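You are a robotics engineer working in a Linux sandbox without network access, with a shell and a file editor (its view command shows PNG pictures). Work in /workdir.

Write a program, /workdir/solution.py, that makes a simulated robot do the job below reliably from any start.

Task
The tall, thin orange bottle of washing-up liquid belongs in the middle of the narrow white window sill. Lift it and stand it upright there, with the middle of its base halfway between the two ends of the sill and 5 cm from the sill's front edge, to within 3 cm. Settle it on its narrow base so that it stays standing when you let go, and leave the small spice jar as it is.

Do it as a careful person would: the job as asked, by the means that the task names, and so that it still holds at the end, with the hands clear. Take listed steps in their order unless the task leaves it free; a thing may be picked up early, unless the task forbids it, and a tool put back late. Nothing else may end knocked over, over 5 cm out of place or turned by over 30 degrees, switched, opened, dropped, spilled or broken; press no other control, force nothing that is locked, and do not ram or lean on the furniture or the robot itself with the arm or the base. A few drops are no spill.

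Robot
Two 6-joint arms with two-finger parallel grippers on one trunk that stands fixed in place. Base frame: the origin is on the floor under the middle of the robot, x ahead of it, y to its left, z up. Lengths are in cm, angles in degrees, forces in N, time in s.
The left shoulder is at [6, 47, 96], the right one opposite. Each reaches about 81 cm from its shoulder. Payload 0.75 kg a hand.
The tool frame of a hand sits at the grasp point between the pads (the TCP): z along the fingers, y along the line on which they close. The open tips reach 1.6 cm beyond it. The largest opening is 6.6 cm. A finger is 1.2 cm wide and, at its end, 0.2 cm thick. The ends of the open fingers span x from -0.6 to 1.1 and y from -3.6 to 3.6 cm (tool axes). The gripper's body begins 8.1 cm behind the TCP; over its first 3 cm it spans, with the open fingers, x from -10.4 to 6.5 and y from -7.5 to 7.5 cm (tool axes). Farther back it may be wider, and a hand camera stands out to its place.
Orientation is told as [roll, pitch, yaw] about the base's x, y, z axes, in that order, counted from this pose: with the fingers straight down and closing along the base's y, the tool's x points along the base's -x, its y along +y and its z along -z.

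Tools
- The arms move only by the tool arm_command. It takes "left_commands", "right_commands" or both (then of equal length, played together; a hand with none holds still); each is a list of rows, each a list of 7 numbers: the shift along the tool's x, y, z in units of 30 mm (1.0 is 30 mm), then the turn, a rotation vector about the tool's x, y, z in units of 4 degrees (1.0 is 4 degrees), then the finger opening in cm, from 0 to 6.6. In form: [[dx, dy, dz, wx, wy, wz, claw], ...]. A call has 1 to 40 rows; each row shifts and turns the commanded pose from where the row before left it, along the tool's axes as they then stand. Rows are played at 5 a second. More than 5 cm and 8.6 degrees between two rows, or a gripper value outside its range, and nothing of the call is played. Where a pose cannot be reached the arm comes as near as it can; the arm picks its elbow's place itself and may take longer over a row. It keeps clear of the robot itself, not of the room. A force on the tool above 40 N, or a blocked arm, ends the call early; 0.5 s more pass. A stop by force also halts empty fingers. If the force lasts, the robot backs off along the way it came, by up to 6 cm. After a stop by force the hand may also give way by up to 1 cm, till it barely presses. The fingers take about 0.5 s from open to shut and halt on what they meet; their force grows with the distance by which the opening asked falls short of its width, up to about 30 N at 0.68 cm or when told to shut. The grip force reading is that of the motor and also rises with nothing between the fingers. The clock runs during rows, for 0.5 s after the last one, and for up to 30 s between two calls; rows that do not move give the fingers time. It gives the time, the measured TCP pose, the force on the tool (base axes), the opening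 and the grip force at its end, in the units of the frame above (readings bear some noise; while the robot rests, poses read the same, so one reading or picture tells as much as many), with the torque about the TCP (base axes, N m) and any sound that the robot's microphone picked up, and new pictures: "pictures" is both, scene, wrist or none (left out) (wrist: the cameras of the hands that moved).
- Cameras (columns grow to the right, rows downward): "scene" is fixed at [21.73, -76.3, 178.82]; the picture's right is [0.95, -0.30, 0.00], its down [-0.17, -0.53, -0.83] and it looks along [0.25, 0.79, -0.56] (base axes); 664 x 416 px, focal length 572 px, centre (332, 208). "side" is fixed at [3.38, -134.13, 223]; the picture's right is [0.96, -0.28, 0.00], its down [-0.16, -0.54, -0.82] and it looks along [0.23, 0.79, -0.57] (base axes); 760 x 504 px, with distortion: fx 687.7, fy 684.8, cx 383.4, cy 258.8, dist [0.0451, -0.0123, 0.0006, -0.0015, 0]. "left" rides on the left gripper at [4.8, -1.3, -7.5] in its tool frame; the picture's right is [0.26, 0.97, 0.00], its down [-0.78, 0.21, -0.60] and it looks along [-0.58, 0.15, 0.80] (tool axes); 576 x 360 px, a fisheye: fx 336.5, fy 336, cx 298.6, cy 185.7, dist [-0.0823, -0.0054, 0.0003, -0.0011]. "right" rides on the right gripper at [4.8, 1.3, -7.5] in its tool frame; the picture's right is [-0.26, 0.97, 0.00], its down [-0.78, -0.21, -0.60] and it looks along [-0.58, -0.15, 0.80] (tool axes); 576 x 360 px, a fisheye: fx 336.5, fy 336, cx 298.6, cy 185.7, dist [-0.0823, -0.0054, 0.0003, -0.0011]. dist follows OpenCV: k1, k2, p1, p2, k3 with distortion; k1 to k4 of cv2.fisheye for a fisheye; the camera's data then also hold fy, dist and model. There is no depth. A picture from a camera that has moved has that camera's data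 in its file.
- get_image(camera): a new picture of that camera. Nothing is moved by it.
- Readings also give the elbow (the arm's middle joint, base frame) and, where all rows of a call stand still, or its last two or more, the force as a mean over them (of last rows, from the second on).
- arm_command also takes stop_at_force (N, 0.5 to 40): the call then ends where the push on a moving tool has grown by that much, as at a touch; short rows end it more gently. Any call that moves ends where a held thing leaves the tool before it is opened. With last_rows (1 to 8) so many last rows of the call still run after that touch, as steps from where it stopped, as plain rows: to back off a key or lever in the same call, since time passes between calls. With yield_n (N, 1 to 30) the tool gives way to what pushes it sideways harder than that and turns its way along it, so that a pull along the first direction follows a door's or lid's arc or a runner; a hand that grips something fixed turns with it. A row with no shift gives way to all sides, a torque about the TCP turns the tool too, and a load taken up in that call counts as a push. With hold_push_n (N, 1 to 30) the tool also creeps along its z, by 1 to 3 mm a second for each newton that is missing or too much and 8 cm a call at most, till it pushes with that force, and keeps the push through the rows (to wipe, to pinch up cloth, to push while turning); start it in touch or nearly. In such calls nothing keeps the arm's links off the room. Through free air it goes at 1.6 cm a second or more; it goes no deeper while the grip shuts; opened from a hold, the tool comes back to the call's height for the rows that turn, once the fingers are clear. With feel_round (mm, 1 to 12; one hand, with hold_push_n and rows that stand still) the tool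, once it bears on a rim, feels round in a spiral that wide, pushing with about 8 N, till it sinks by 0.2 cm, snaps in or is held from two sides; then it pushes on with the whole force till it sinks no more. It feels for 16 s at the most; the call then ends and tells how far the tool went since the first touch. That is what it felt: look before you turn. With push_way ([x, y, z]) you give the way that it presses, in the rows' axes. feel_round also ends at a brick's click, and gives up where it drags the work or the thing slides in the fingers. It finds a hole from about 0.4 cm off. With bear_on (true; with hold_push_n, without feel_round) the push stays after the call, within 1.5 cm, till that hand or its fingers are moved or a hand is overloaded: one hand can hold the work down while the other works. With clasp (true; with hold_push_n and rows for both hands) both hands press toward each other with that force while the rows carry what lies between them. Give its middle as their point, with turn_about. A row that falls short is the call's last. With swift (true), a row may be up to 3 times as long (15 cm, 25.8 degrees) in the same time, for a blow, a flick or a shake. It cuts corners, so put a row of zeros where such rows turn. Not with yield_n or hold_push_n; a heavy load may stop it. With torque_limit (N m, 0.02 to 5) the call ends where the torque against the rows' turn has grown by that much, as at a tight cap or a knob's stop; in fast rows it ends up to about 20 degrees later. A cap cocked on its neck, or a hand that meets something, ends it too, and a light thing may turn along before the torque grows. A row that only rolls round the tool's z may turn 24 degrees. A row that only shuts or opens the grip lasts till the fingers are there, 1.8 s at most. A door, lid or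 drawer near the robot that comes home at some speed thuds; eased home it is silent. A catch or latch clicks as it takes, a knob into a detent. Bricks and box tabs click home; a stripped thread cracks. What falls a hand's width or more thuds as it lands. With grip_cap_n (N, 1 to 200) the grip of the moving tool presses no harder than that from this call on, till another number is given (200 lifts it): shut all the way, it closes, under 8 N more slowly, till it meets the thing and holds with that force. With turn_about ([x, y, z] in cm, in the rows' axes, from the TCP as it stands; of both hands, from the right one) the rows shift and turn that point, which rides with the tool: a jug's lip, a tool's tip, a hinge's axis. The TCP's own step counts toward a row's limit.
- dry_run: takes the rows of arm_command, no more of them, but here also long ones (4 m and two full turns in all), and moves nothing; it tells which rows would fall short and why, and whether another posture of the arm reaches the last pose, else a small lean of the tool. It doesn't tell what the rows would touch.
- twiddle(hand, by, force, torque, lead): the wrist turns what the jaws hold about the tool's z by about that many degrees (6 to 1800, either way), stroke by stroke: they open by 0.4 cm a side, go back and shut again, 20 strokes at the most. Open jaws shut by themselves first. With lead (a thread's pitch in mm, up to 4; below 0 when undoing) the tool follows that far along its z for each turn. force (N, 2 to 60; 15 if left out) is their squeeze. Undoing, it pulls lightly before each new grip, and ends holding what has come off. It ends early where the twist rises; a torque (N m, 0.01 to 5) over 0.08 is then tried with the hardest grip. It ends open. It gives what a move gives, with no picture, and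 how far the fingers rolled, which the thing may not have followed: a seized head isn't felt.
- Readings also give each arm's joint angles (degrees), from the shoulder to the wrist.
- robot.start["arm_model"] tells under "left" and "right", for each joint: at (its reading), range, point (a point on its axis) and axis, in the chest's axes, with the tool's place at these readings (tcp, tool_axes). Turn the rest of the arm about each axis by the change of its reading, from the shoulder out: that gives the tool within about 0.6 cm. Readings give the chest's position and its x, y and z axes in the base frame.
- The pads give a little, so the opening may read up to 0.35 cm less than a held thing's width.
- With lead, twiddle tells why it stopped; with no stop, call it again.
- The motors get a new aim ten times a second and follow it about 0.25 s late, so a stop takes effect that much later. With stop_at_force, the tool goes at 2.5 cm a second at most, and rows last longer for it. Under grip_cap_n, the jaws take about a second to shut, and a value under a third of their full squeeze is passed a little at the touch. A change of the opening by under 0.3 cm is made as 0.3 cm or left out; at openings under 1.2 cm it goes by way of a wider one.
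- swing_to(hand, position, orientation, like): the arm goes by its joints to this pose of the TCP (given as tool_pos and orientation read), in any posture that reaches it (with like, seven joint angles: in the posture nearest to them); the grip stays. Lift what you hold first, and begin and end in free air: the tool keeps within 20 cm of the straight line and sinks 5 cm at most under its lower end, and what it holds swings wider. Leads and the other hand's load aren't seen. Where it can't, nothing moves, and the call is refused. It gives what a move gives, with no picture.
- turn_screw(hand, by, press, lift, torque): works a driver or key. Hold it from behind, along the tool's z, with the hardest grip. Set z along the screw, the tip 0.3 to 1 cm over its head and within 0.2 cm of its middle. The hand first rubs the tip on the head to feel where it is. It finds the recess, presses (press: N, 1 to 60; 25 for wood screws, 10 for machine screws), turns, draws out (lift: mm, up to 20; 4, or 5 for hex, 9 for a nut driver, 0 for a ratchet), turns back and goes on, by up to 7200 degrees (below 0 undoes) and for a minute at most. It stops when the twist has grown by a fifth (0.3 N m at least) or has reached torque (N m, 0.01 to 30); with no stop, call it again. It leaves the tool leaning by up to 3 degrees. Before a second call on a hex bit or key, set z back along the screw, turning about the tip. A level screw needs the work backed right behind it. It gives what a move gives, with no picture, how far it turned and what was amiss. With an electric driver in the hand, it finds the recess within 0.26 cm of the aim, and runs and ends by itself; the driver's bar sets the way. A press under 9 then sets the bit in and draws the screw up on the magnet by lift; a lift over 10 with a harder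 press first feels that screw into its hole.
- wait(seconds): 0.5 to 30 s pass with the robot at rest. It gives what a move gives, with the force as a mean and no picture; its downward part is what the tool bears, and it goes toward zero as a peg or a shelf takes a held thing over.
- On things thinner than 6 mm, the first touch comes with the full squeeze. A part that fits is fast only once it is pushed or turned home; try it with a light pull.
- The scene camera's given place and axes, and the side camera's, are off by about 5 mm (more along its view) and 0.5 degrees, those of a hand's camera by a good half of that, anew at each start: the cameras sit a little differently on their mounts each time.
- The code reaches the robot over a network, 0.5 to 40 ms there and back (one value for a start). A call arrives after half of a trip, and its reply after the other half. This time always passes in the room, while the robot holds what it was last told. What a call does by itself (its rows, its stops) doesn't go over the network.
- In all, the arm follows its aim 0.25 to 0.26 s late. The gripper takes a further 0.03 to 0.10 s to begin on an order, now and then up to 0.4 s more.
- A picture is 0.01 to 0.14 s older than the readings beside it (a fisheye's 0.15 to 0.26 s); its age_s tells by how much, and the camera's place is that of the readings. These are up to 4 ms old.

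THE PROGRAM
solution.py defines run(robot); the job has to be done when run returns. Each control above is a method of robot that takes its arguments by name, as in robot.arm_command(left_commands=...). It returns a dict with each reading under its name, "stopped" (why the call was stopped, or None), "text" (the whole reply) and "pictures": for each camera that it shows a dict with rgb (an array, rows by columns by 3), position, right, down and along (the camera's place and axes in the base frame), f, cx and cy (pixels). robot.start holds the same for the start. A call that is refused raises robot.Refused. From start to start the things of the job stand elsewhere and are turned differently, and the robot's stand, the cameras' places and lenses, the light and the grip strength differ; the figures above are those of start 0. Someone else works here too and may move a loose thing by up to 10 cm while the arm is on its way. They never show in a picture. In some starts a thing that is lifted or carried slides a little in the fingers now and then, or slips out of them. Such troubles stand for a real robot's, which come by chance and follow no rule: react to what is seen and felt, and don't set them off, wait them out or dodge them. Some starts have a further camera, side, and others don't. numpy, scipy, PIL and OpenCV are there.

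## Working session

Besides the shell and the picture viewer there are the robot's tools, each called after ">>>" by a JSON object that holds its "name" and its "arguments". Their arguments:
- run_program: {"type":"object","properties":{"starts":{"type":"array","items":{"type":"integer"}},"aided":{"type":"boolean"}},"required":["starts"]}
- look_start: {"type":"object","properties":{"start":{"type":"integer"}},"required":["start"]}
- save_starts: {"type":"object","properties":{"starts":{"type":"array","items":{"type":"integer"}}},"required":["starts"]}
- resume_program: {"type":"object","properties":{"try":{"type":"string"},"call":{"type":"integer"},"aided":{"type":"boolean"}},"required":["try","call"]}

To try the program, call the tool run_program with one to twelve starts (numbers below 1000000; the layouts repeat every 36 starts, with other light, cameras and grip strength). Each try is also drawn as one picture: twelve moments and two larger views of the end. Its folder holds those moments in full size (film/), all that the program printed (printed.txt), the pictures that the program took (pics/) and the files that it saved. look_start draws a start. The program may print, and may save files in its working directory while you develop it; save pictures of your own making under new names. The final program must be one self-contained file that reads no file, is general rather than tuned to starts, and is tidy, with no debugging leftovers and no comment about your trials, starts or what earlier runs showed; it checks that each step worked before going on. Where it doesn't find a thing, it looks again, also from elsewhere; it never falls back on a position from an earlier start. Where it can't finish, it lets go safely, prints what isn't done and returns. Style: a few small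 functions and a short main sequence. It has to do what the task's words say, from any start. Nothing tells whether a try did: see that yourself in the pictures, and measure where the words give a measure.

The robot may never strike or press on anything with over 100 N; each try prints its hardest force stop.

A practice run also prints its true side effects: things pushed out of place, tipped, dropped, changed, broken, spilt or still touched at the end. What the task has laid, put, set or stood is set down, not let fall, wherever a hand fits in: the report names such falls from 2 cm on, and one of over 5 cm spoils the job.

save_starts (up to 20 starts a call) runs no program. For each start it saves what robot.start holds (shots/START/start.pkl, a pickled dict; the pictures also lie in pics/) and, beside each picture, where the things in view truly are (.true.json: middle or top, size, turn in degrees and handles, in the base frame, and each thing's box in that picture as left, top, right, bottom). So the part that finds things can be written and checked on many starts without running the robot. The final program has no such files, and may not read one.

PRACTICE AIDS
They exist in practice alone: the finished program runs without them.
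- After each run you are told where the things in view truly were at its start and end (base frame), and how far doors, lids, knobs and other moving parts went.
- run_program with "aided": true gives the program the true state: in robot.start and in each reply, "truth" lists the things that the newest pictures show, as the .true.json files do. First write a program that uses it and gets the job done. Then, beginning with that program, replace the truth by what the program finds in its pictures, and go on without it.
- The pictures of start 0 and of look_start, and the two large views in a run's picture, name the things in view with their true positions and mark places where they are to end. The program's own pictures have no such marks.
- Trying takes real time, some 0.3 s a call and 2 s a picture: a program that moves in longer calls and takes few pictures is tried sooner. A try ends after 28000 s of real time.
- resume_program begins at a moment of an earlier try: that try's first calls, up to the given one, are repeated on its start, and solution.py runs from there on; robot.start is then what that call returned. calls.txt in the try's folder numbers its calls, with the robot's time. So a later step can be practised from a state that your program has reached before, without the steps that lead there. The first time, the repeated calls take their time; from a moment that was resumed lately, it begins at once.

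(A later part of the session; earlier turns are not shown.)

View /workdir/view/ov.png

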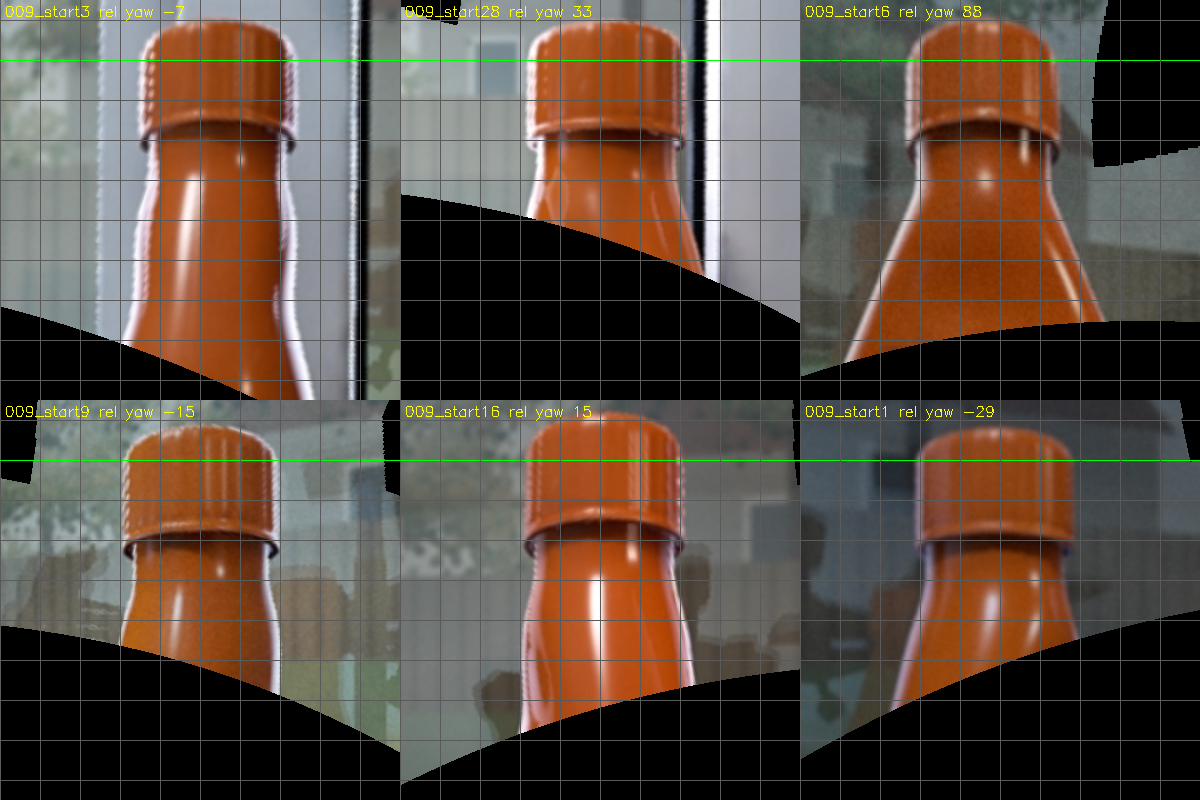

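```bash
cd /workdir && cat dev/p1.py
```

```text
"""Stand the orange bottle of washing-up liquid in the middle of the window sill.

The sill's front edge and its two ends are measured in the pictures. The bottle is taken by its
round cap with a level hand, carried low over the sill and set down by feel; where one arm can't
reach both places, it is stood in between for the other. Lengths are in cm, angles in degrees.
"""
from collections import namedtuple
from itertools import product

import cv2
import numpy as np
from scipy.ndimage import gaussian_filter1d
from scipy.optimize import least_squares
from scipy.spatial.transform import Rotation

# The job
FROM_EDGE = 5.0
CLOSE_ENOUGH, ALLOWED = 1.5, 3.0
LIFT, LEAST_LIFT = 3.0, 1.7
ROUNDS = 8

# The things
BOTTLE_HEIGHT, BOTTLE_RADIUS, CAP_RADIUS = 22.6, 3.9, 1.75
GRIP_BELOW_TOP = 1.5
JAR_HEIGHT, JAR_RADIUS = 10.3, 2.2
SILL_THICKNESS, SILL_LENGTH = 2.5, 128.8
FAR = 999.0
WINDOW = np.array([  # boxes to keep clear of, from the middle of the sill's front edge
    [[19.0, -FAR, -FAR], [FAR, FAR, FAR]],    # glass
    [[14.2, -FAR, -FAR], [FAR, 3.4, FAR]],    # mullion
    [[12.2, -FAR, -FAR], [FAR, -1.0, FAR]],   # sash
    [[14.2, 56.5, -FAR], [FAR, FAR, FAR]],    # frame
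    [[6.0, 62.0, -FAR], [FAR, FAR, FAR]],     # wall, left
    [[6.0, -FAR, -FAR], [FAR, -62.0, FAR]],   # wall, right
    [[7.0, -5.5, 31.0], [FAR, -3.1, 46.0]]])  # handle

# The robot; points are in the tool's axes, for the finger on the +y side
OPEN = 6.6
HAND_LENGTH, EASY_REACH, FULL_REACH = 20.0, 56.0, 59.0
MIRROR = np.array([1, -1, 1])
FINGER_CORNER = np.array([0.75, 3.33, 1.6])
FINGER = np.array([FINGER_CORNER, [-0.6, 3.3, 1.6], [-3.0, 3.3, -5.5], [-3.0, 9.0, -7.0],
                   [2.2, 7.0, -6.0], [2.0, 3.3, -3.0]])
HAND = np.array([[0, 3.6, 1.6], [0, 4.6, -1], [0, 5.8, -4], [-3.5, 7.5, -8.1], [-10.4, 2.5, -8.1]])
HAND = np.vstack([HAND, HAND * MIRROR])

DOWN = np.diag([-1.0, 1.0, -1.0])
HIGH, MIDDLE, LOW = (70, 129), (52, 121), (45, 112)  # dip and height of a drawn-in hand
SWEEPS = (  # perches and outward headings from which to look at the sill, till it is found
    ((HIGH, -45), (HIGH, -10), (HIGH, 30), (LOW, 45), (LOW, 5), (LOW, -40)),
    ((MIDDLE, -60), (MIDDLE, -20), (MIDDLE, 20), (MIDDLE, 55)),
    ((LOW, 60), (LOW, 25), (LOW, -20), (HIGH, 10)))
JOINT_DOUBT = np.radians([1, 1, 1, 1, 3, 3, 3])

Route = namedtuple('Route', 'cost arm spots')


class Trouble(Exception):
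    """A step that can't be done."""


def unit(v):
    return v / np.linalg.norm(v, axis=-1, keepdims=True)


def bearing(v):
    return np.degrees(np.arctan2(v[..., 1], v[..., 0]))


# ---------------------------------------------------------------- seeing

class View:
    """A picture and its camera; `hidden` marks the pixels that fingers may cover."""

    def __init__(self, picture):
        self.rgb = np.asarray(picture['rgb'], np.float32)
        self.pos = np.array(picture['position'], float)
        axes = np.column_stack([picture['right'], picture['down'], picture['along']])
        self.axes = Rotation.from_matrix(axes).as_matrix()
        self.lens = np.array([[picture['f'], 0, picture['cx']],
                              [0, picture.get('fy', picture['f']), picture['cy']], [0, 0, 1.0]])
        self.dist = np.array(picture.get('dist', np.zeros(5)), float)
        self.model = cv2.fisheye if picture.get('model') == 'fisheye' else cv2
        self.hidden = np.zeros(self.rgb.shape[:2], np.uint8)

    def pixels(self, points):
        q = (points.reshape(-1, 1, 3) - self.pos) @ self.axes
        q[..., 2] = np.maximum(q[..., 2], 0.05 * np.linalg.norm(q, axis=-1))
        px = self.model.projectPoints(q, np.zeros(3), np.zeros(3), self.lens, self.dist)[0]
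        return px.reshape(points.shape[:-1] + (2,))

    def rays(self, px):
        flat = self.model.undistortPoints(px.reshape(-1, 1, 2).astype(float), self.lens, self.dist)
        q = np.column_stack([flat[:, 0], np.ones(len(flat))])
        return unit(q @ self.axes.T).reshape(px.shape[:-1] + (3,))

    def sample(self, image, points):
        """The image's values at these points of the room; nan where they are out of sight."""
        px = self.pixels(points).reshape(len(points), -1, 2).astype(np.float32)
        image = np.where(self.hidden, np.nan, image).astype(np.float32)
        values = cv2.remap(image, px, None, cv2.INTER_LINEAR, borderValue=np.nan)
        return values.reshape(points.shape[:-1])


class HandView(View):
    """A picture from a hand that was read at one pose and truly has another."""

    def __init__(self, picture, read_pose, true_pose, offset):
        super().__init__(picture)
        self.tcp, self.tool = true_pose
        self.pos = self.tcp + self.tool @ ((self.pos - read_pose[0]) @ read_pose[1] + offset)
        self.axes = self.tool @ read_pose[1].T @ self.axes
        for finger in (FINGER, FINGER * MIRROR):
            points = np.linspace(finger[:, None], finger[None], 8).reshape(-1, 3)
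            outline = cv2.convexHull(self.pixels(self.tcp + points @ self.tool.T).astype(np.int32))
            cv2.fillConvexPoly(self.hidden, outline, 1)
        self.hidden = cv2.dilate(self.hidden, np.ones((13, 13)))


def orange(rgb):
    red, green, blue = np.moveaxis(cv2.GaussianBlur(rgb, (0, 0), 0.8), 2, 0)
    return (red > 1.55 * green + 6) & (red > 1.9 * blue + 6)


def yellow(rgb):
    red, green, blue = np.moveaxis(cv2.GaussianBlur(rgb, (0, 0), 0.8), 2, 0)
    return (red < 1.5 * green) & (red > 0.95 * green) & (green > 1.6 * blue + 15)


def straight_edges(view):
    """The ends of the picture's straight edges as rays, and the edges' lengths in pixels."""
    grey = cv2.GaussianBlur(np.sqrt(view.rgb.mean(2) * 255), (0, 0), 0.7).astype(np.uint8)
    found = cv2.createLineSegmentDetector(cv2.LSD_REFINE_STD, 0.8, 0.6, 0.7).detect(grey)[0]
    if found is None:
        return np.zeros((0, 2, 3)), np.zeros(0)
    ends = found.reshape(-1, 2, 2)
    length = np.linalg.norm(ends[:, 1] - ends[:, 0], axis=1)
    column, row = np.clip(ends.mean(1), 0, np.array(grey.shape[::-1]) - 1).astype(int).T
    keep = (length > 8) & (view.hidden[row, column] == 0)
    return view.rays(ends)[keep], length[keep]


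def slants(edges):
    """By how much (radians) each edge misses running along x, y and z."""
    normal = unit(np.cross(edges[:, 0], edges[:, 1]))
    return normal / np.sqrt(np.maximum(1 - unit(edges.sum(1)) ** 2, 0.02))


def square_up(view, doubt):
    """Turn the view till the room's edges run along the base's axes."""
    edges, length = straight_edges(view)
    blur = np.hypot(2.2 / length ** 1.5, 0.002)
    turn = np.zeros(3)

    def turned(by):
        return edges @ Rotation.from_rotvec(by).as_matrix().T

    for gate in (3 * doubt, 1.5 * doubt, 0.7 * doubt, 0.02, 0.01):
        slant = np.abs(slants(turned(turn)))
        used = np.flatnonzero((slant.min(1) < gate + 2 * blur) & (length > 15))

        def misfit(by):
            miss = slants(turned(by))[used, slant[used].argmin(1)] / np.hypot(blur[used], gate / 5)
            return np.r_[np.sign(miss) * np.sqrt(2 * np.log1p(miss ** 2 / 2)), by / doubt]

        turn = least_squares(misfit, turn).x
    edges = turned(turn)
    along = (np.abs(slants(edges)[:, 1]) < 0.03 + 3 * blur) & (edges[:, 1, 1] < edges[:, 0, 1])
    view.ledges = edges[along], length[along]  # edges along the wall that are lighter above
    view.turn = turn
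    view.axes = Rotation.from_rotvec(turn).as_matrix() @ view.axes
    return view


def elevation(v):
    """The angle of a direction as seen along the wall."""
    return np.degrees(np.arctan2(v[..., 2], v[..., 0]))


def find_front_edge(views):
    """The x and z at which all views agree on the upper and lower edge of the sill's front."""
    grid = np.stack(np.meshgrid(np.arange(25, 80, 0.15), 0, np.arange(80, 120, 0.15)), -1).reshape(-1, 3)
    angles = np.arange(-180, 180, 0.05)
    votes = np.zeros(len(grid))
    for view in views:
        edges, length = view.ledges
        spread = (0.8 if view.model is cv2.fisheye else 0.4) / 0.05
        seen = np.histogram(elevation(edges.sum(1)), angles, weights=length)[0]
        seen = np.tanh(gaussian_filter1d(seen, spread, output=float) * spread / 120)
        for depth in (0, SILL_THICKNESS):
            votes += np.interp(elevation(grid - [0, 0, depth] - view.pos), angles[1:] - 0.025, seen)
    return grid[votes.argmax()]


def find_ends(views, front):
    """The y between which the front edge shows, or None unless bare wall is seen beyond both."""
    ys = np.arange(-150, 150, 0.2)
    line = front + ys[:, None] * [0, 1, 0]
    found, looked = np.zeros(len(ys)), np.zeros(len(ys))
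    for view in views:
        edges, shows = view.ledges[0], np.zeros(len(ys), bool)
        for depth in (0, SILL_THICKNESS):
            to = front - [0, 0, depth] - view.pos
            away = np.hypot(to[0], to[2])
            on = np.radians(np.abs(elevation(edges.sum(1)) - elevation(to))) * away < 1.0
            spans = view.pos[1] + away * edges[on, :, 1] / np.hypot(edges[on, :, 0], edges[on, :, 2])
            shows |= ((ys > spans[:, 1:]) & (ys < spans[:, :1])).any(0)
        visible = np.isfinite(view.sample(view.hidden, line - [0, 0, SILL_THICKNESS / 2]))
        weight = visible / np.linalg.norm(line - view.pos, axis=1) ** 4
        found += weight * shows
        looked += weight
    total = np.cumsum(np.where(looked > 0, found / (looked + 1e-30) - 0.4, 0))
    span, slack = int(SILL_LENGTH / 0.2), 50
    start = slack + (total[slack + span:-slack] - total[slack:-slack - span]).argmax()
    right = start - slack + total[start - slack:start + slack].argmin()
    left = start + span - slack + total[start + span - slack:start + span + slack].argmax()
    if looked[right - 10:right].all() and looked[left:left + 10].all():
        return ys[right], ys[left] + 0.2
    return None


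def find_lid(views, sill, colour, height, body=0.0):
    """The spot on the sill of an upright thing with a round lid of this colour, and the views
    that show it there. The colour has to go on for `body` below the lid's top."""
    masks = [cv2.GaussianBlur(colour(view.rgb).astype(np.float32), (0, 0), 1.0) for view in views]
    inside = [(u, -h) for u in (-1.5, -0.75, 0, 0.75, 1.5) for h in (0.7, 1.4)]
    inside += [(u, -h) for u in (-1, 0, 1) for h in np.arange(3, body, 2)]
    outside = [(u, -0.8) for u in (-3.2, -2.8, -2.4, 2.4, 2.8, 3.2)] + [(-1, 3), (1, 3)]
    across, up = np.array(inside + outside).T
    spot = sill + [8, 0, 0]
    for reach_x, reach_y, step in ((9, SILL_LENGTH / 2, 0.75), (1.2, 1.2, 0.1)):
        offsets = np.meshgrid(np.arange(-reach_x, reach_x, step), np.arange(-reach_y, reach_y, step), 0)
        spots = spot + np.stack(offsets, -1).reshape(-1, 3)
        scores = []
        for view, mask in zip(views, masks):
            side = unit(np.cross(spots - view.pos, [0, 0, 1]))
            points = spots[:, None] + across[:, None] * side[:, None] + (height + up)[:, None] * [0, 0, 1]
            values = view.sample(mask, points)
            score = values[:, :len(inside)].mean(1) - values[:, len(inside):].mean(1)
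            scores.append(np.nan_to_num(score).clip(0))
        total = np.sum(np.square(scores), 0)
        spot = spots[total >= total.max() - 0.03].mean(0) if step < 0.5 else spots[total.argmax()]
    return spot, [view for view, score in zip(views, scores) if score[total.argmax()] > 0.55]


def find_cap_top(view, expected):
    """The middle of the cap's top from its outline in a close view, and the direction of the
    sight line, along which that is unsure; None if there is no cap."""
    mask = cv2.morphologyEx(orange(view.rgb).astype(np.uint8), cv2.MORPH_CLOSE, np.ones((7, 7)))
    outlines = cv2.findContours(mask, cv2.RETR_EXTERNAL, cv2.CHAIN_APPROX_NONE)[0]
    outline = max(outlines, key=cv2.contourArea, default=None)
    if outline is None or cv2.contourArea(outline) < 800:
        return None
    rays = view.rays(outline[:, 0])
    slope = rays[:, 2] / np.hypot(rays[:, 0], rays[:, 1])
    angle, rim = bearing(rays), np.sort(slope)[-8]
    middle = np.median(angle[slope > 0.97 * rim])
    distance = np.linalg.norm((expected - view.pos)[:2])
    for _ in range(4):
        top = rim * (distance - CAP_RADIUS + 0.15)
        band = np.abs(slope * np.sqrt(distance ** 2 - CAP_RADIUS ** 2) - (top - 1.1)) < 0.6
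        left, right = angle[band & (angle > middle)], angle[band & (angle < middle)]
        if min(len(left), len(right)) < 6:
            return None
        left, right = np.percentile(left, 60), np.percentile(right, 40)
        middle, distance = (left + right) / 2, CAP_RADIUS / np.sin(np.radians(left - right) / 2)
    way = np.array([np.cos(np.radians(middle)), np.sin(np.radians(middle)), rim])
    return view.pos + distance * way - [0, 0, rim * (CAP_RADIUS - 0.15)], unit(way)


def find_finger_corner(redness, near, side):
    """The pixel of a fingertip's corner: the top of the dark blue patch around `near`."""
    corner = np.maximum(near.round().astype(int) - 40, 0)
    patch = redness[corner[1]:corner[1] + 80, corner[0]:corner[0] + 80]
    dark = patch < 0.41 * (np.percentile(patch, 10) + np.median(patch[:12]))
    count, labels, stats, _ = cv2.connectedComponentsWithStats(dark.astype(np.uint8))
    if count < 2:
        return near
    rows, columns = np.nonzero(labels == 1 + stats[1:, cv2.CC_STAT_AREA].argmax())
    first = np.argsort(rows + 0.3 * side * columns)[:3]
    return corner + [columns[first].mean(), rows[first].mean()]


def camera_offset(views):
    """By how much a hand's camera sits off its given place (tool axes), told by the fingertips."""
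    redness = np.median([(v.rgb[..., 0] + 4) ** 2 / (v.rgb[..., 2] + 4) for v in views], 0)
    redness = cv2.GaussianBlur(redness, (0, 0), 0.8)
    view = views[-1]
    tips = view.tcp + np.array([FINGER_CORNER, FINGER_CORNER * MIRROR]) @ view.tool.T
    seen = [find_finger_corner(redness, near, side) for near, side in zip(view.pixels(tips), (1, -1))]
    fit = least_squares(lambda by: np.r_[(view.pixels(tips - view.tool @ by) - seen).ravel(), by / 0.4], np.zeros(3))
    return fit.x if np.abs(fit.fun).max() < 5 else np.zeros(3)
```

```bash
cd /workdir && cat dev/p2.py && cat dev/tail.py && cat mk.sh && cat lg.sh && ls runs
```

```text
# ---------------------------------------------------------------- moving

def hand_axes(heading, dip=0.0):
    """The tool's axes for a hand that points this way and this far below the level."""
    return Rotation.from_euler('xyz', [0, dip - 90, heading], degrees=True).as_matrix() @ DOWN


class Arm:
    """One arm. `aim` and `aim_tool` are its commanded pose; `tcp` and `tool` are its true pose,
    which is the one read, corrected for the `bias` of its joints."""

    def __init__(self, robot, side):
        self.robot, self.side, self.model = robot, side, robot.start['arm_model'][side]
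        self.outward = 1 if side == 'left' else -1
        self.shoulder = np.add(self.model['point'][1], robot.start['chest position'])
        self.bias, self.offset, self.claw = np.zeros(7), np.zeros(3), OPEN
        self.aim, self.aim_tool = self.read_pose(robot.start)
        self.note(robot.start)

    def levers(self, joints):
        """How the tool turns and how it shifts for each radian of each joint."""
        axes, points = np.array(self.model['axis']), np.vstack([self.model['point'], self.model['tcp']])
        for j, change in enumerate(np.subtract(joints, self.model['at'])):
            turn = Rotation.from_rotvec(axes[j] * change, degrees=True)
            axes[j:], points[j:] = turn.apply(axes[j:]), points[j] + turn.apply(points[j:] - points[j])
        return axes, np.cross(axes, points[-1] - points[:-1])

    def read_pose(self, reply):
        turn = Rotation.from_euler('xyz', reply[self.side + '_orientation'], degrees=True)
        return np.array(reply[self.side + '_tool_pos']), turn.as_matrix() @ DOWN

    def true_pose(self, reply):
        """The place that is read in the rest pose is taken as true."""
        tcp, tool = self.read_pose(reply)
        turns, shifts = self.levers(reply[self.side + '_joint angles'])
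        tcp = tcp + self.bias @ (shifts - self.levers(self.model['at'])[1])
        return tcp, Rotation.from_rotvec(self.bias @ turns).as_matrix() @ tool

    def note(self, reply):
        self.tcp, self.tool = self.true_pose(reply)
        self.width = reply[self.side + '_width']

    def view(self, reply):
        return HandView(reply['pictures'][self.side], self.read_pose(reply), self.true_pose(reply), self.offset)

    def gauge(self, replies):
        """Work out the camera's offset and the joints' bias from pictures of the room."""
        self.bias, self.offset = np.zeros(7), np.zeros(3)
        self.offset = camera_offset([self.view(reply) for reply in replies])
        seen = np.array([square_up(self.view(reply), 0.06).turn for reply in replies])
        turns = np.array([self.levers(reply[self.side + '_joint angles'])[0] for reply in replies])
        self.bias = least_squares(lambda bias: np.r_[(bias @ turns - seen).ravel() / 0.006, bias / JOINT_DOUBT],
                                  self.bias, loss='soft_l1').x

    def play(self, steps, **options):
        rows = [[*map(float, step), self.claw] for step in steps]
        reply = self.robot.arm_command(**{self.side + '_commands': rows}, **options)
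        self.note(reply)
        if reply['stopped']:
            self.aim, self.aim_tool = self.read_pose(reply)
            raise Trouble(f'the {self.side} arm was stopped: {reply["stopped"]}')
        return reply

    def move(self, tcp, tool=None, pace=2.5):
        """Command this pose, `pace` cm a row, with the wrist going straight."""
        tool = self.aim_tool if tool is None else tool
        turn = Rotation.from_matrix(self.aim_tool.T @ tool).as_rotvec()
        wrist = self.aim - HAND_LENGTH * self.aim_tool[:, 2]
        way = tcp - HAND_LENGTH * tool[:, 2] - wrist
        count = int((np.linalg.norm(way) + HAND_LENGTH * np.linalg.norm(turn)) / pace) + 1
        steps = []
        for row in range(1, count + 1):
            axes = self.aim_tool @ Rotation.from_rotvec(turn / count).as_matrix()
            place = wrist + way * row / count + HAND_LENGTH * axes[:, 2]
            steps.append([*(place - self.aim) @ self.aim_tool / 3, *np.degrees(turn) / count / 4])
            self.aim, self.aim_tool = place, axes
        for first in range(0, count, 40):
            self.play(steps[first:first + 40])

    def steer(self, tcp, tool, pace=1.0):
        """Move the command by what the hand lacks to this pose, which makes up for its sag."""
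        self.move(self.aim + tcp - self.tcp, tool @ self.tool.T @ self.aim_tool, pace)

    def grip(self, claw, rows=4):
        self.claw = claw
        self.play(np.zeros((rows, 6)))

    def look(self):
        return self.play(np.zeros((1, 6)), pictures='wrist')

    def draw_in(self, perch, heading=None):
        """Bring the wrist in over the shoulder, then turn to the heading."""
        dip, height = perch
        now = bearing(self.aim - HAND_LENGTH * self.aim_tool[:, 2] - self.shoulder)
        heading = now if heading is None else heading
        for way in np.linspace(now, heading, int(abs(heading - now) / 50) + 2):
            tool = hand_axes(way, dip)
            out = 5 * hand_axes(way)[:, 2] + HAND_LENGTH * tool[:, 2]
            tcp = np.r_[(self.shoulder + out)[:2], height]
            if np.linalg.norm(tcp - self.aim) > 0.1:
                self.move(tcp, tool)

    def look_from(self, perch, heading):
        self.draw_in(perch, heading)
        return self.look()


# ---------------------------------------------------------------- finding

def fixed_views(robot):
    cameras = [name for name in ('scene', 'side') if name in robot.start['pictures']]
    return [square_up(View(robot.get_image(camera=name)['pictures'][name]), 0.012) for name in cameras]


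def hand_views(arm, replies):
    return [square_up(arm.view(reply), 0.012) for reply in replies]


def survey(robot, arms):
    """The middle of the sill's front edge. The same pictures serve to gauge the arms."""
    replies = {arm: [] for arm in arms}
    for arm in arms:
        arm.move(arm.aim - [6, 0, 0])
    for sweeps in SWEEPS:
        views = []
        for arm in arms:
            replies[arm] += [arm.look_from(perch, arm.outward * heading) for perch, heading in sweeps]
            arm.gauge(replies[arm])
            views += hand_views(arm, replies[arm])
        front = find_front_edge(views + fixed_views(robot))
        ends = find_ends(views, front)
        if ends and abs(ends[1] - ends[0] - SILL_LENGTH) < 3.5:
            return np.array([front[0], np.mean(ends), front[2]])
    raise Trouble('the window sill was not found')


def locate(robot, arms, sill, near):
    """Where the bottle and the jar (None if unseen) stand. The hands look toward `near` first."""
    for perch, shift in ((MIDDLE, 0), (LOW, 0), (MIDDLE, 25), (MIDDLE, -25), (LOW, 45), (LOW, -45)):
        views = []
        for arm in arms:
            heading = bearing(near + [0, shift, 0] - arm.shoulder) - 7 * arm.outward
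            views += hand_views(arm, [arm.look_from(perch, heading)])
        views += fixed_views(robot)
        bottle, seen = find_lid(views, sill, orange, BOTTLE_HEIGHT, body=8)
        bearings = [bearing(bottle - view.pos) for view in seen]
        if len(seen) > 1 and np.ptp(bearings) > 30:
            jar, seen = find_lid(views, sill, yellow, JAR_HEIGHT)
            return bottle, jar if seen else None
        near = bottle if seen else near
    raise Trouble('the bottle was not found standing on the sill')


# ---------------------------------------------------------------- planning

def best_heading(arm, sill, spot):
    """The cost and the heading of the easiest hold on a bottle at this spot.

    The hand is bent aside from the forearm, as a straight wrist can't turn it every way."""
    tcp = spot + [0, 0, BOTTLE_HEIGHT - GRIP_BELOW_TOP + LIFT]
    choices = []
    for bend in range(12, 48, 2):
        heading = bearing(tcp - arm.shoulder) + bend * arm.outward
        tool = hand_axes(heading)
        reach = np.linalg.norm(tcp - HAND_LENGTH * tool[:, 2] - arm.shoulder)
        points = (tcp + HAND @ tool.T - sill)[:, None]
        room = np.linalg.norm(points - points.clip(WINDOW[:, 0], WINDOW[:, 1]), axis=2).min()
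        cost = ((bend - 24) / 30) ** 2 + max(reach - EASY_REACH, 0) ** 2 + max(3 - room, 0) ** 2
        choices.append((cost if reach < FULL_REACH and room > 0.3 else np.inf, heading))
    return min(choices)


def plan(arms, sill, bottle, jar, goal):
    """The easiest route: out from the back of the sill, then along it to the goal, or to a spot
    between the arms from where the other one can go on."""
    between = np.array([goal[0] - 1, np.mean([arm.shoulder[1] for arm in arms]), goal[2]])
    routes = []
    for (arm, other), end, share in product((arms, arms[::-1]), (goal, between), (0, 0.2, 0.4)):
        corner = np.array([min(bottle[0], goal[0] + 2), bottle[1] + share * (end - bottle)[1], goal[2]])
        spots = [bottle]
        for stop in (corner, end) if np.linalg.norm(corner - bottle) > 0.5 else (end,):
            shares = np.linspace(0, 1, int(2 * np.linalg.norm(stop - spots[-1]) ** 0.5) + 2)[1:] ** 2
            spots += list(spots[-1] + shares[:, None] * (stop - spots[-1]))
        cost = share + max(best_heading(arm, sill, spot)[0] for spot in spots)
        if end is between:
            cost += 2 + max(best_heading(other, sill, spot)[0] for spot in (between, goal))
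        if jar is not None:
            gap = np.linalg.norm(np.linspace(spots[:-1], spots[1:], 5) - jar, axis=-1).min()
            cost += max(BOTTLE_RADIUS + JAR_RADIUS + 2 - gap, 0) ** 2
        routes.append(Route(cost, arm, spots))
    route = min(routes, key=lambda route: route.cost)
    if route.cost == np.inf:
        raise Trouble('the bottle or its place is out of reach')
    return route


# ---------------------------------------------------------------- handling

def grasp(arm, sill, bottle):
    """Go for the cap in short steps, looking at it after each, and shut the fingers on it."""
    tool = hand_axes(best_heading(arm, sill, bottle)[1])
    ahead = tool[:, 2] + [0, 0, 0.1]
    top = bottle + [0, 0, BOTTLE_HEIGHT]
    far = max((bottle[0] - sill[0] + 4) / ahead[0], 12)
    start = top - [0, 0, GRIP_BELOW_TOP] - far * ahead
    arm.draw_in(MIDDLE, bearing(start - HAND_LENGTH * tool[:, 2] - arm.shoulder))
    arm.move(start, tool)
    known = np.zeros((3, 3))
    for gap in (far, *np.arange(11, far - 2, 5)[::-1], 7, 4, 1.5, -0.2):
        arm.steer(top - [0, 0, GRIP_BELOW_TOP] - gap * ahead, tool)
        view = arm.view(arm.look())
        seen, way = find_cap_top(view, top) or (None, None)
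        if seen is None or np.linalg.norm(seen - top - 0.75 * (seen - top) @ way * way) > 2.5:
            raise Trouble('the bottle is no longer where it was')
        weight = (np.eye(3) - 0.98 * np.outer(way, way)) / np.linalg.norm(seen - view.pos) ** 2
        known += weight
        top = top + np.linalg.solve(known, weight @ (seen - top))
    arm.steer(top - [0, 0, GRIP_BELOW_TOP] - gap * ahead, tool)
    arm.grip(0.0)
    if not holds(arm):
        raise Trouble('the fingers missed the cap')


def holds(arm):
    return arm.claw == 0 and abs(arm.width - 2 * CAP_RADIUS) < 1.2


def carry(arm, sill, spots):
    """Lift the bottle and take it along the spots, upright, checking the hold at each."""
    shift, stood = (arm.tcp - spots[0]) @ hand_axes(bearing(arm.tool[:, 2])), arm.tcp[2]
    for spot in [spots[0], *spots, spots[-1]]:
        tool = hand_axes(best_heading(arm, sill, spot)[1])
        tcp = spot + tool @ shift
        out = np.linalg.norm((tcp - HAND_LENGTH * tool[:, 2] - arm.shoulder)[:2])
        ceiling = arm.shoulder[2] + np.sqrt(max(EASY_REACH ** 2 - out ** 2, 0))
        tcp[2] = np.clip(ceiling, stood + LEAST_LIFT, stood + LIFT)
        arm.steer(tcp, tool)
        arm.look()
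        if not holds(arm):
            raise Trouble('the bottle slipped out of the fingers')


def set_down(arm):
    """Lower the hand till it no longer follows its aim, because the sill bears the bottle."""
    place, tool = arm.tcp[:2], hand_axes(bearing(arm.tool[:, 2]))
    heights = [arm.tcp[2]]
    while len(heights) < 6 or heights[-6] - heights[-1] > 0.3:
        arm.steer(np.r_[place, arm.tcp[2] - 0.5], tool, pace=0.3)
        heights.append(arm.tcp[2])


def let_go(arm, sill):
    """Set down what the hand holds, open it slowly, and draw it back the way it points."""
    if holds(arm):
        set_down(arm)
        arm.look()
        for claw in (arm.width - 0.3, arm.width + 0.3, arm.width + 1.2):
            arm.grip(claw, rows=2)
    arm.grip(OPEN)
    arm.look()
    way = hand_axes(bearing(arm.tool[:, 2]))[:, 2]
    back = np.clip((arm.tcp[0] - sill[0] + 4) / way[0], 0, 25)
    arm.move(arm.aim - back * way + [0, 0, 1], pace=1)
    arm.draw_in(MIDDLE)


def run(robot):
    arms = [Arm(robot, 'left'), Arm(robot, 'right')]
    try:
        sill = survey(robot, arms)
        goal = sill + [FROM_EDGE, 0, 0]
        near, lifted = goal + [0, 20, 0], False
        for _ in range(ROUNDS):
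            bottle, jar = locate(robot, arms, sill, near)
            miss = np.linalg.norm(bottle - goal)
            if lifted and miss < CLOSE_ENOUGH:
                print(f'Done: the bottle stands {miss:.1f} cm from its place.')
                return
            _, arm, spots = plan(arms, sill, bottle, jar, goal)
            try:
                grasp(arm, sill, bottle)
                lifted = True
                carry(arm, sill, spots)
            except Trouble as why:
                print(f'Starting over: {why}.')
            near = arm.tcp
            let_go(arm, sill)
        raise Trouble('the bottle is still not in its place')
    except (Trouble, robot.Refused) as why:
        print(f'Not done: {why}.')


# ---- development wrapper
import pickle as _pickle, sys as _sys
_LOG, _OUT = [], open('out.txt', 'w')
np.set_printoptions(suppress=True, precision=2, linewidth=220)
def _say(*a): print(*a, file=_OUT, flush=True)
def _stack():
    f, names = _sys._getframe(2), []
    while f is not None and f.f_code.co_name != '_main':
        n = f.f_code.co_name
        if n[0] not in '<_' and n not in ('play', 'run', 'inner'): names.append(n)
        f = f.f_back
    return '.'.join(names[::-1])
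class _Proxy:
    def __init__(s, r): s._r = r; s.start = r.start; s.Refused = r.Refused
    def __getattr__(s, n):
        def inner(**k):
            r = getattr(s._r, n)(**k); tag = _stack(); _LOG.append((tag, r))
            t = [(x['centre'], x['yaw'], x['tilt']) for x in r.get('truth', []) if x['name'].startswith('wash')] if r.get('pictures') else ''
            if n == 'arm_command':
                side = 'left' if 'left_commands' in k else 'right'; a = _sys._getframe(1).f_locals['self']
                if not tag.startswith(('survey', 'locate', 'carry.steer', 'grasp.steer', 'grasp.move', 'grasp.draw')) or r['stopped']:
                    _say(len(_LOG) - 1, tag, side[0], 't', r['clock'], 'tcp', a.true_pose(r)[0].round(1), 'sag', round(r[side + '_tool_pos'][2] - a.aim[2], 1), 'tilt', round(np.degrees(np.arccos(-a.true_pose(r)[1][2, 0])), 1), 'F', round(np.linalg.norm(r[side + '_force'])), 'w', r[side + '_width'], round(r[side + '_gripper_force']), 'q', np.delete(r[side + '_joint angles'], 2).round().astype(int), r['stopped'] or '', t)
            elif t: _say(len(_LOG) - 1, tag, n, t)
            return r
        return inner
def _watch(name, show):
    f = globals()[name]
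    def inner(*a, **k):
        r = f(*a, **k); _say('  >>', name, show(r, a)); return r
    globals()[name] = inner
_watch('camera_offset', lambda r, a: r)
_watch('find_front_edge', lambda r, a: r)
_watch('find_ends', lambda r, a: r and (np.array(r), round(r[1] - r[0], 1)))
_g = Arm.gauge
def _gauge(a, r): _g(a, r); _say('  >> bias', np.degrees(a.bias).round(1))
Arm.gauge = _gauge
_watch('survey', lambda r, a: r)
_watch('find_lid', lambda r, a: (r[0], len(r[1])))
_watch('locate', lambda r, a: r)
_watch('plan', lambda r, a: (round(r.cost, 2), r.arm.side, r.spots[0], r.spots[-1], len(r.spots)))
_watch('find_cap_top', lambda r, a: None if r is None else (r[0], (r[0] - a[0].tcp) @ a[0].tool))
_run = run
def _main(robot): _run(robot)
def run(robot):
    _LOG.append(('start', robot.start))
    try: _main(_Proxy(robot))
    finally: _pickle.dump(_LOG, open('log.pkl', 'wb'))
cd /workdir; cat dev/p1.py dev/p2.py > dev/final.py
if [ "$1" = final ]; then cp dev/final.py solution.py; else cat dev/final.py dev/tail.py > solution.py; fi
python3 -m py_compile solution.py && wc -l solution.py
# lg.sh RUN [pattern]
grep -v 'fixed_views' runs/$1/out.txt | grep -E "${2:-.}" | sed -E 's/ q \[[^]]*\]//; s/np.float64//g; s/array//g; s/  */ /g' | cut -c1-210
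002_start1
004_start0
004_start12
004_start4
005_start10
005_start2
005_start25
006_start36
006_start37
006_start41
006_start44
006_start52
006_start57
006_start60
006_start66
007_start0
007_start2
007_start21
008_start0
008_start2
008_start21
009_start1
009_start12
009_start16
009_start28
009_start3
009_start4
009_start5
009_start6
009_start8
009_start9
```

```bash
cd /workdir && sh mk.sh
```

```text
633 solution.py
```

>>> {"name": "run_program", "arguments": {"starts": [5,3,28], "aided": true}}

```text
start 5: the program ran to its end; ended at 289 s after 239 calls; force stops 0; side effects: none; picture: runs/010_start5/film.png
truly, at the start (base frame, cm): washing-up liquid middle [42.3, 43.6, 114.1], turned -150.0 degrees; fourth window sill top [45.0, -10.0, 103.0], turned -90.0 degrees; lid middle [42.7, 52.9, 112.4], turned 90.0 degrees; lid middle [42.3, 43.6, 124.4], turned -150.0 degrees; spice jar middle [42.7, 52.9, 108.0], turned 90.0 degrees
truly, at the end (base frame, cm): washing-up liquid middle [43.8, -9.6, 114.1], turned 160.0 degrees; fourth window sill top [45.0, -10.0, 103.0], turned -90.0 degrees; lid middle [42.7, 52.9, 112.4], turned 90.0 degrees; lid middle [43.8, -9.6, 124.4], turned 160.0 degrees; spice jar middle [42.7, 52.9, 108.0], turned 90.0 degrees; second window handle middle [47.9, -14.4, 142.7], turned to 0.0 degrees (shut 0.0, open 90.0)
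truly, parts that move: second window handle turns from 0 (shut) to 90 (open) degrees: 0 at the start, 0 to 0 on the way, 0 at the end
Starting over: the right arm was stopped: stopped in row 1 (right hand): the held thing left the tool; the commanded pose is now the measured one.
Starting over: the right arm was stopped: stopped in row 2 (right hand): the held thing left the tool; the commanded pose is now the measured one.
Done: the bottle stands 0.2 cm from its place.

start 3: the program ran to its end; ended at 96 s after 78 calls; force stops 0; side effects: none; picture: runs/010_start3/film.png
truly, at the start (base frame, cm): washing-up liquid middle [39.3, -14.4, 114.1], turned 6.0 degrees; fourth window sill top [40.0, -10.0, 103.0], turned -90.0 degrees; lid middle [38.0, 20.0, 112.4], turned 90.0 degrees; spice jar middle [38.0, 20.0, 108.0], turned 90.0 degrees; lid middle [39.3, -14.4, 124.4], turned 6.0 degrees; second window handle middle [42.9, -14.4, 142.7], turned to 0.0 degrees (shut 0.0, open 90.0)
truly, at the end (base frame, cm): washing-up liquid middle [39.3, -14.4, 114.1], turned 6.0 degrees; fourth window sill top [40.0, -10.0, 103.0], turned -90.0 degrees; lid middle [38.0, 20.0, 112.4], turned 90.0 degrees; spice jar middle [38.0, 20.0, 108.0], turned 90.0 degrees; lid middle [39.3, -14.4, 124.4], turned 6.0 degrees
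truly, parts that move: second window handle turns from 0 (shut) to 90 (open) degrees: 0 at the start, 0 to 0 on the way, 0 at the end
Not done: the bottle was not found standing on the sill.

start 28: the program ran to its end; ended at 138 s after 115 calls; force stops 0; side effects: none; picture: runs/010_start28/film.png
truly, at the start (base frame, cm): washing-up liquid middle [49.7, -4.1, 114.1], turned 36.0 degrees; fourth window sill top [45.0, -10.0, 103.0], turned -90.0 degrees; lid middle [43.0, 27.7, 112.4], turned 90.0 degrees; spice jar middle [43.0, 27.7, 108.0], turned 90.0 degrees
truly, at the end (base frame, cm): washing-up liquid middle [43.8, -10.0, 114.1], turned 49.0 degrees; fourth window sill top [45.0, -10.0, 103.0], turned -90.0 degrees; lid middle [43.0, 27.7, 112.4], turned 90.0 degrees; spice jar middle [43.0, 27.7, 108.0], turned 90.0 degrees; lid middle [43.8, -10.0, 124.4], turned 49.0 degrees; second window handle middle [47.9, -14.4, 142.7], turned to 0.0 degrees (shut 0.0, open 90.0)
truly, parts that move: second window handle turns from 0 (shut) to 90 (open) degrees: 0 at the start, 0 to 0 on the way, 0 at the end
Done: the bottle stands 0.5 cm from its place.
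```

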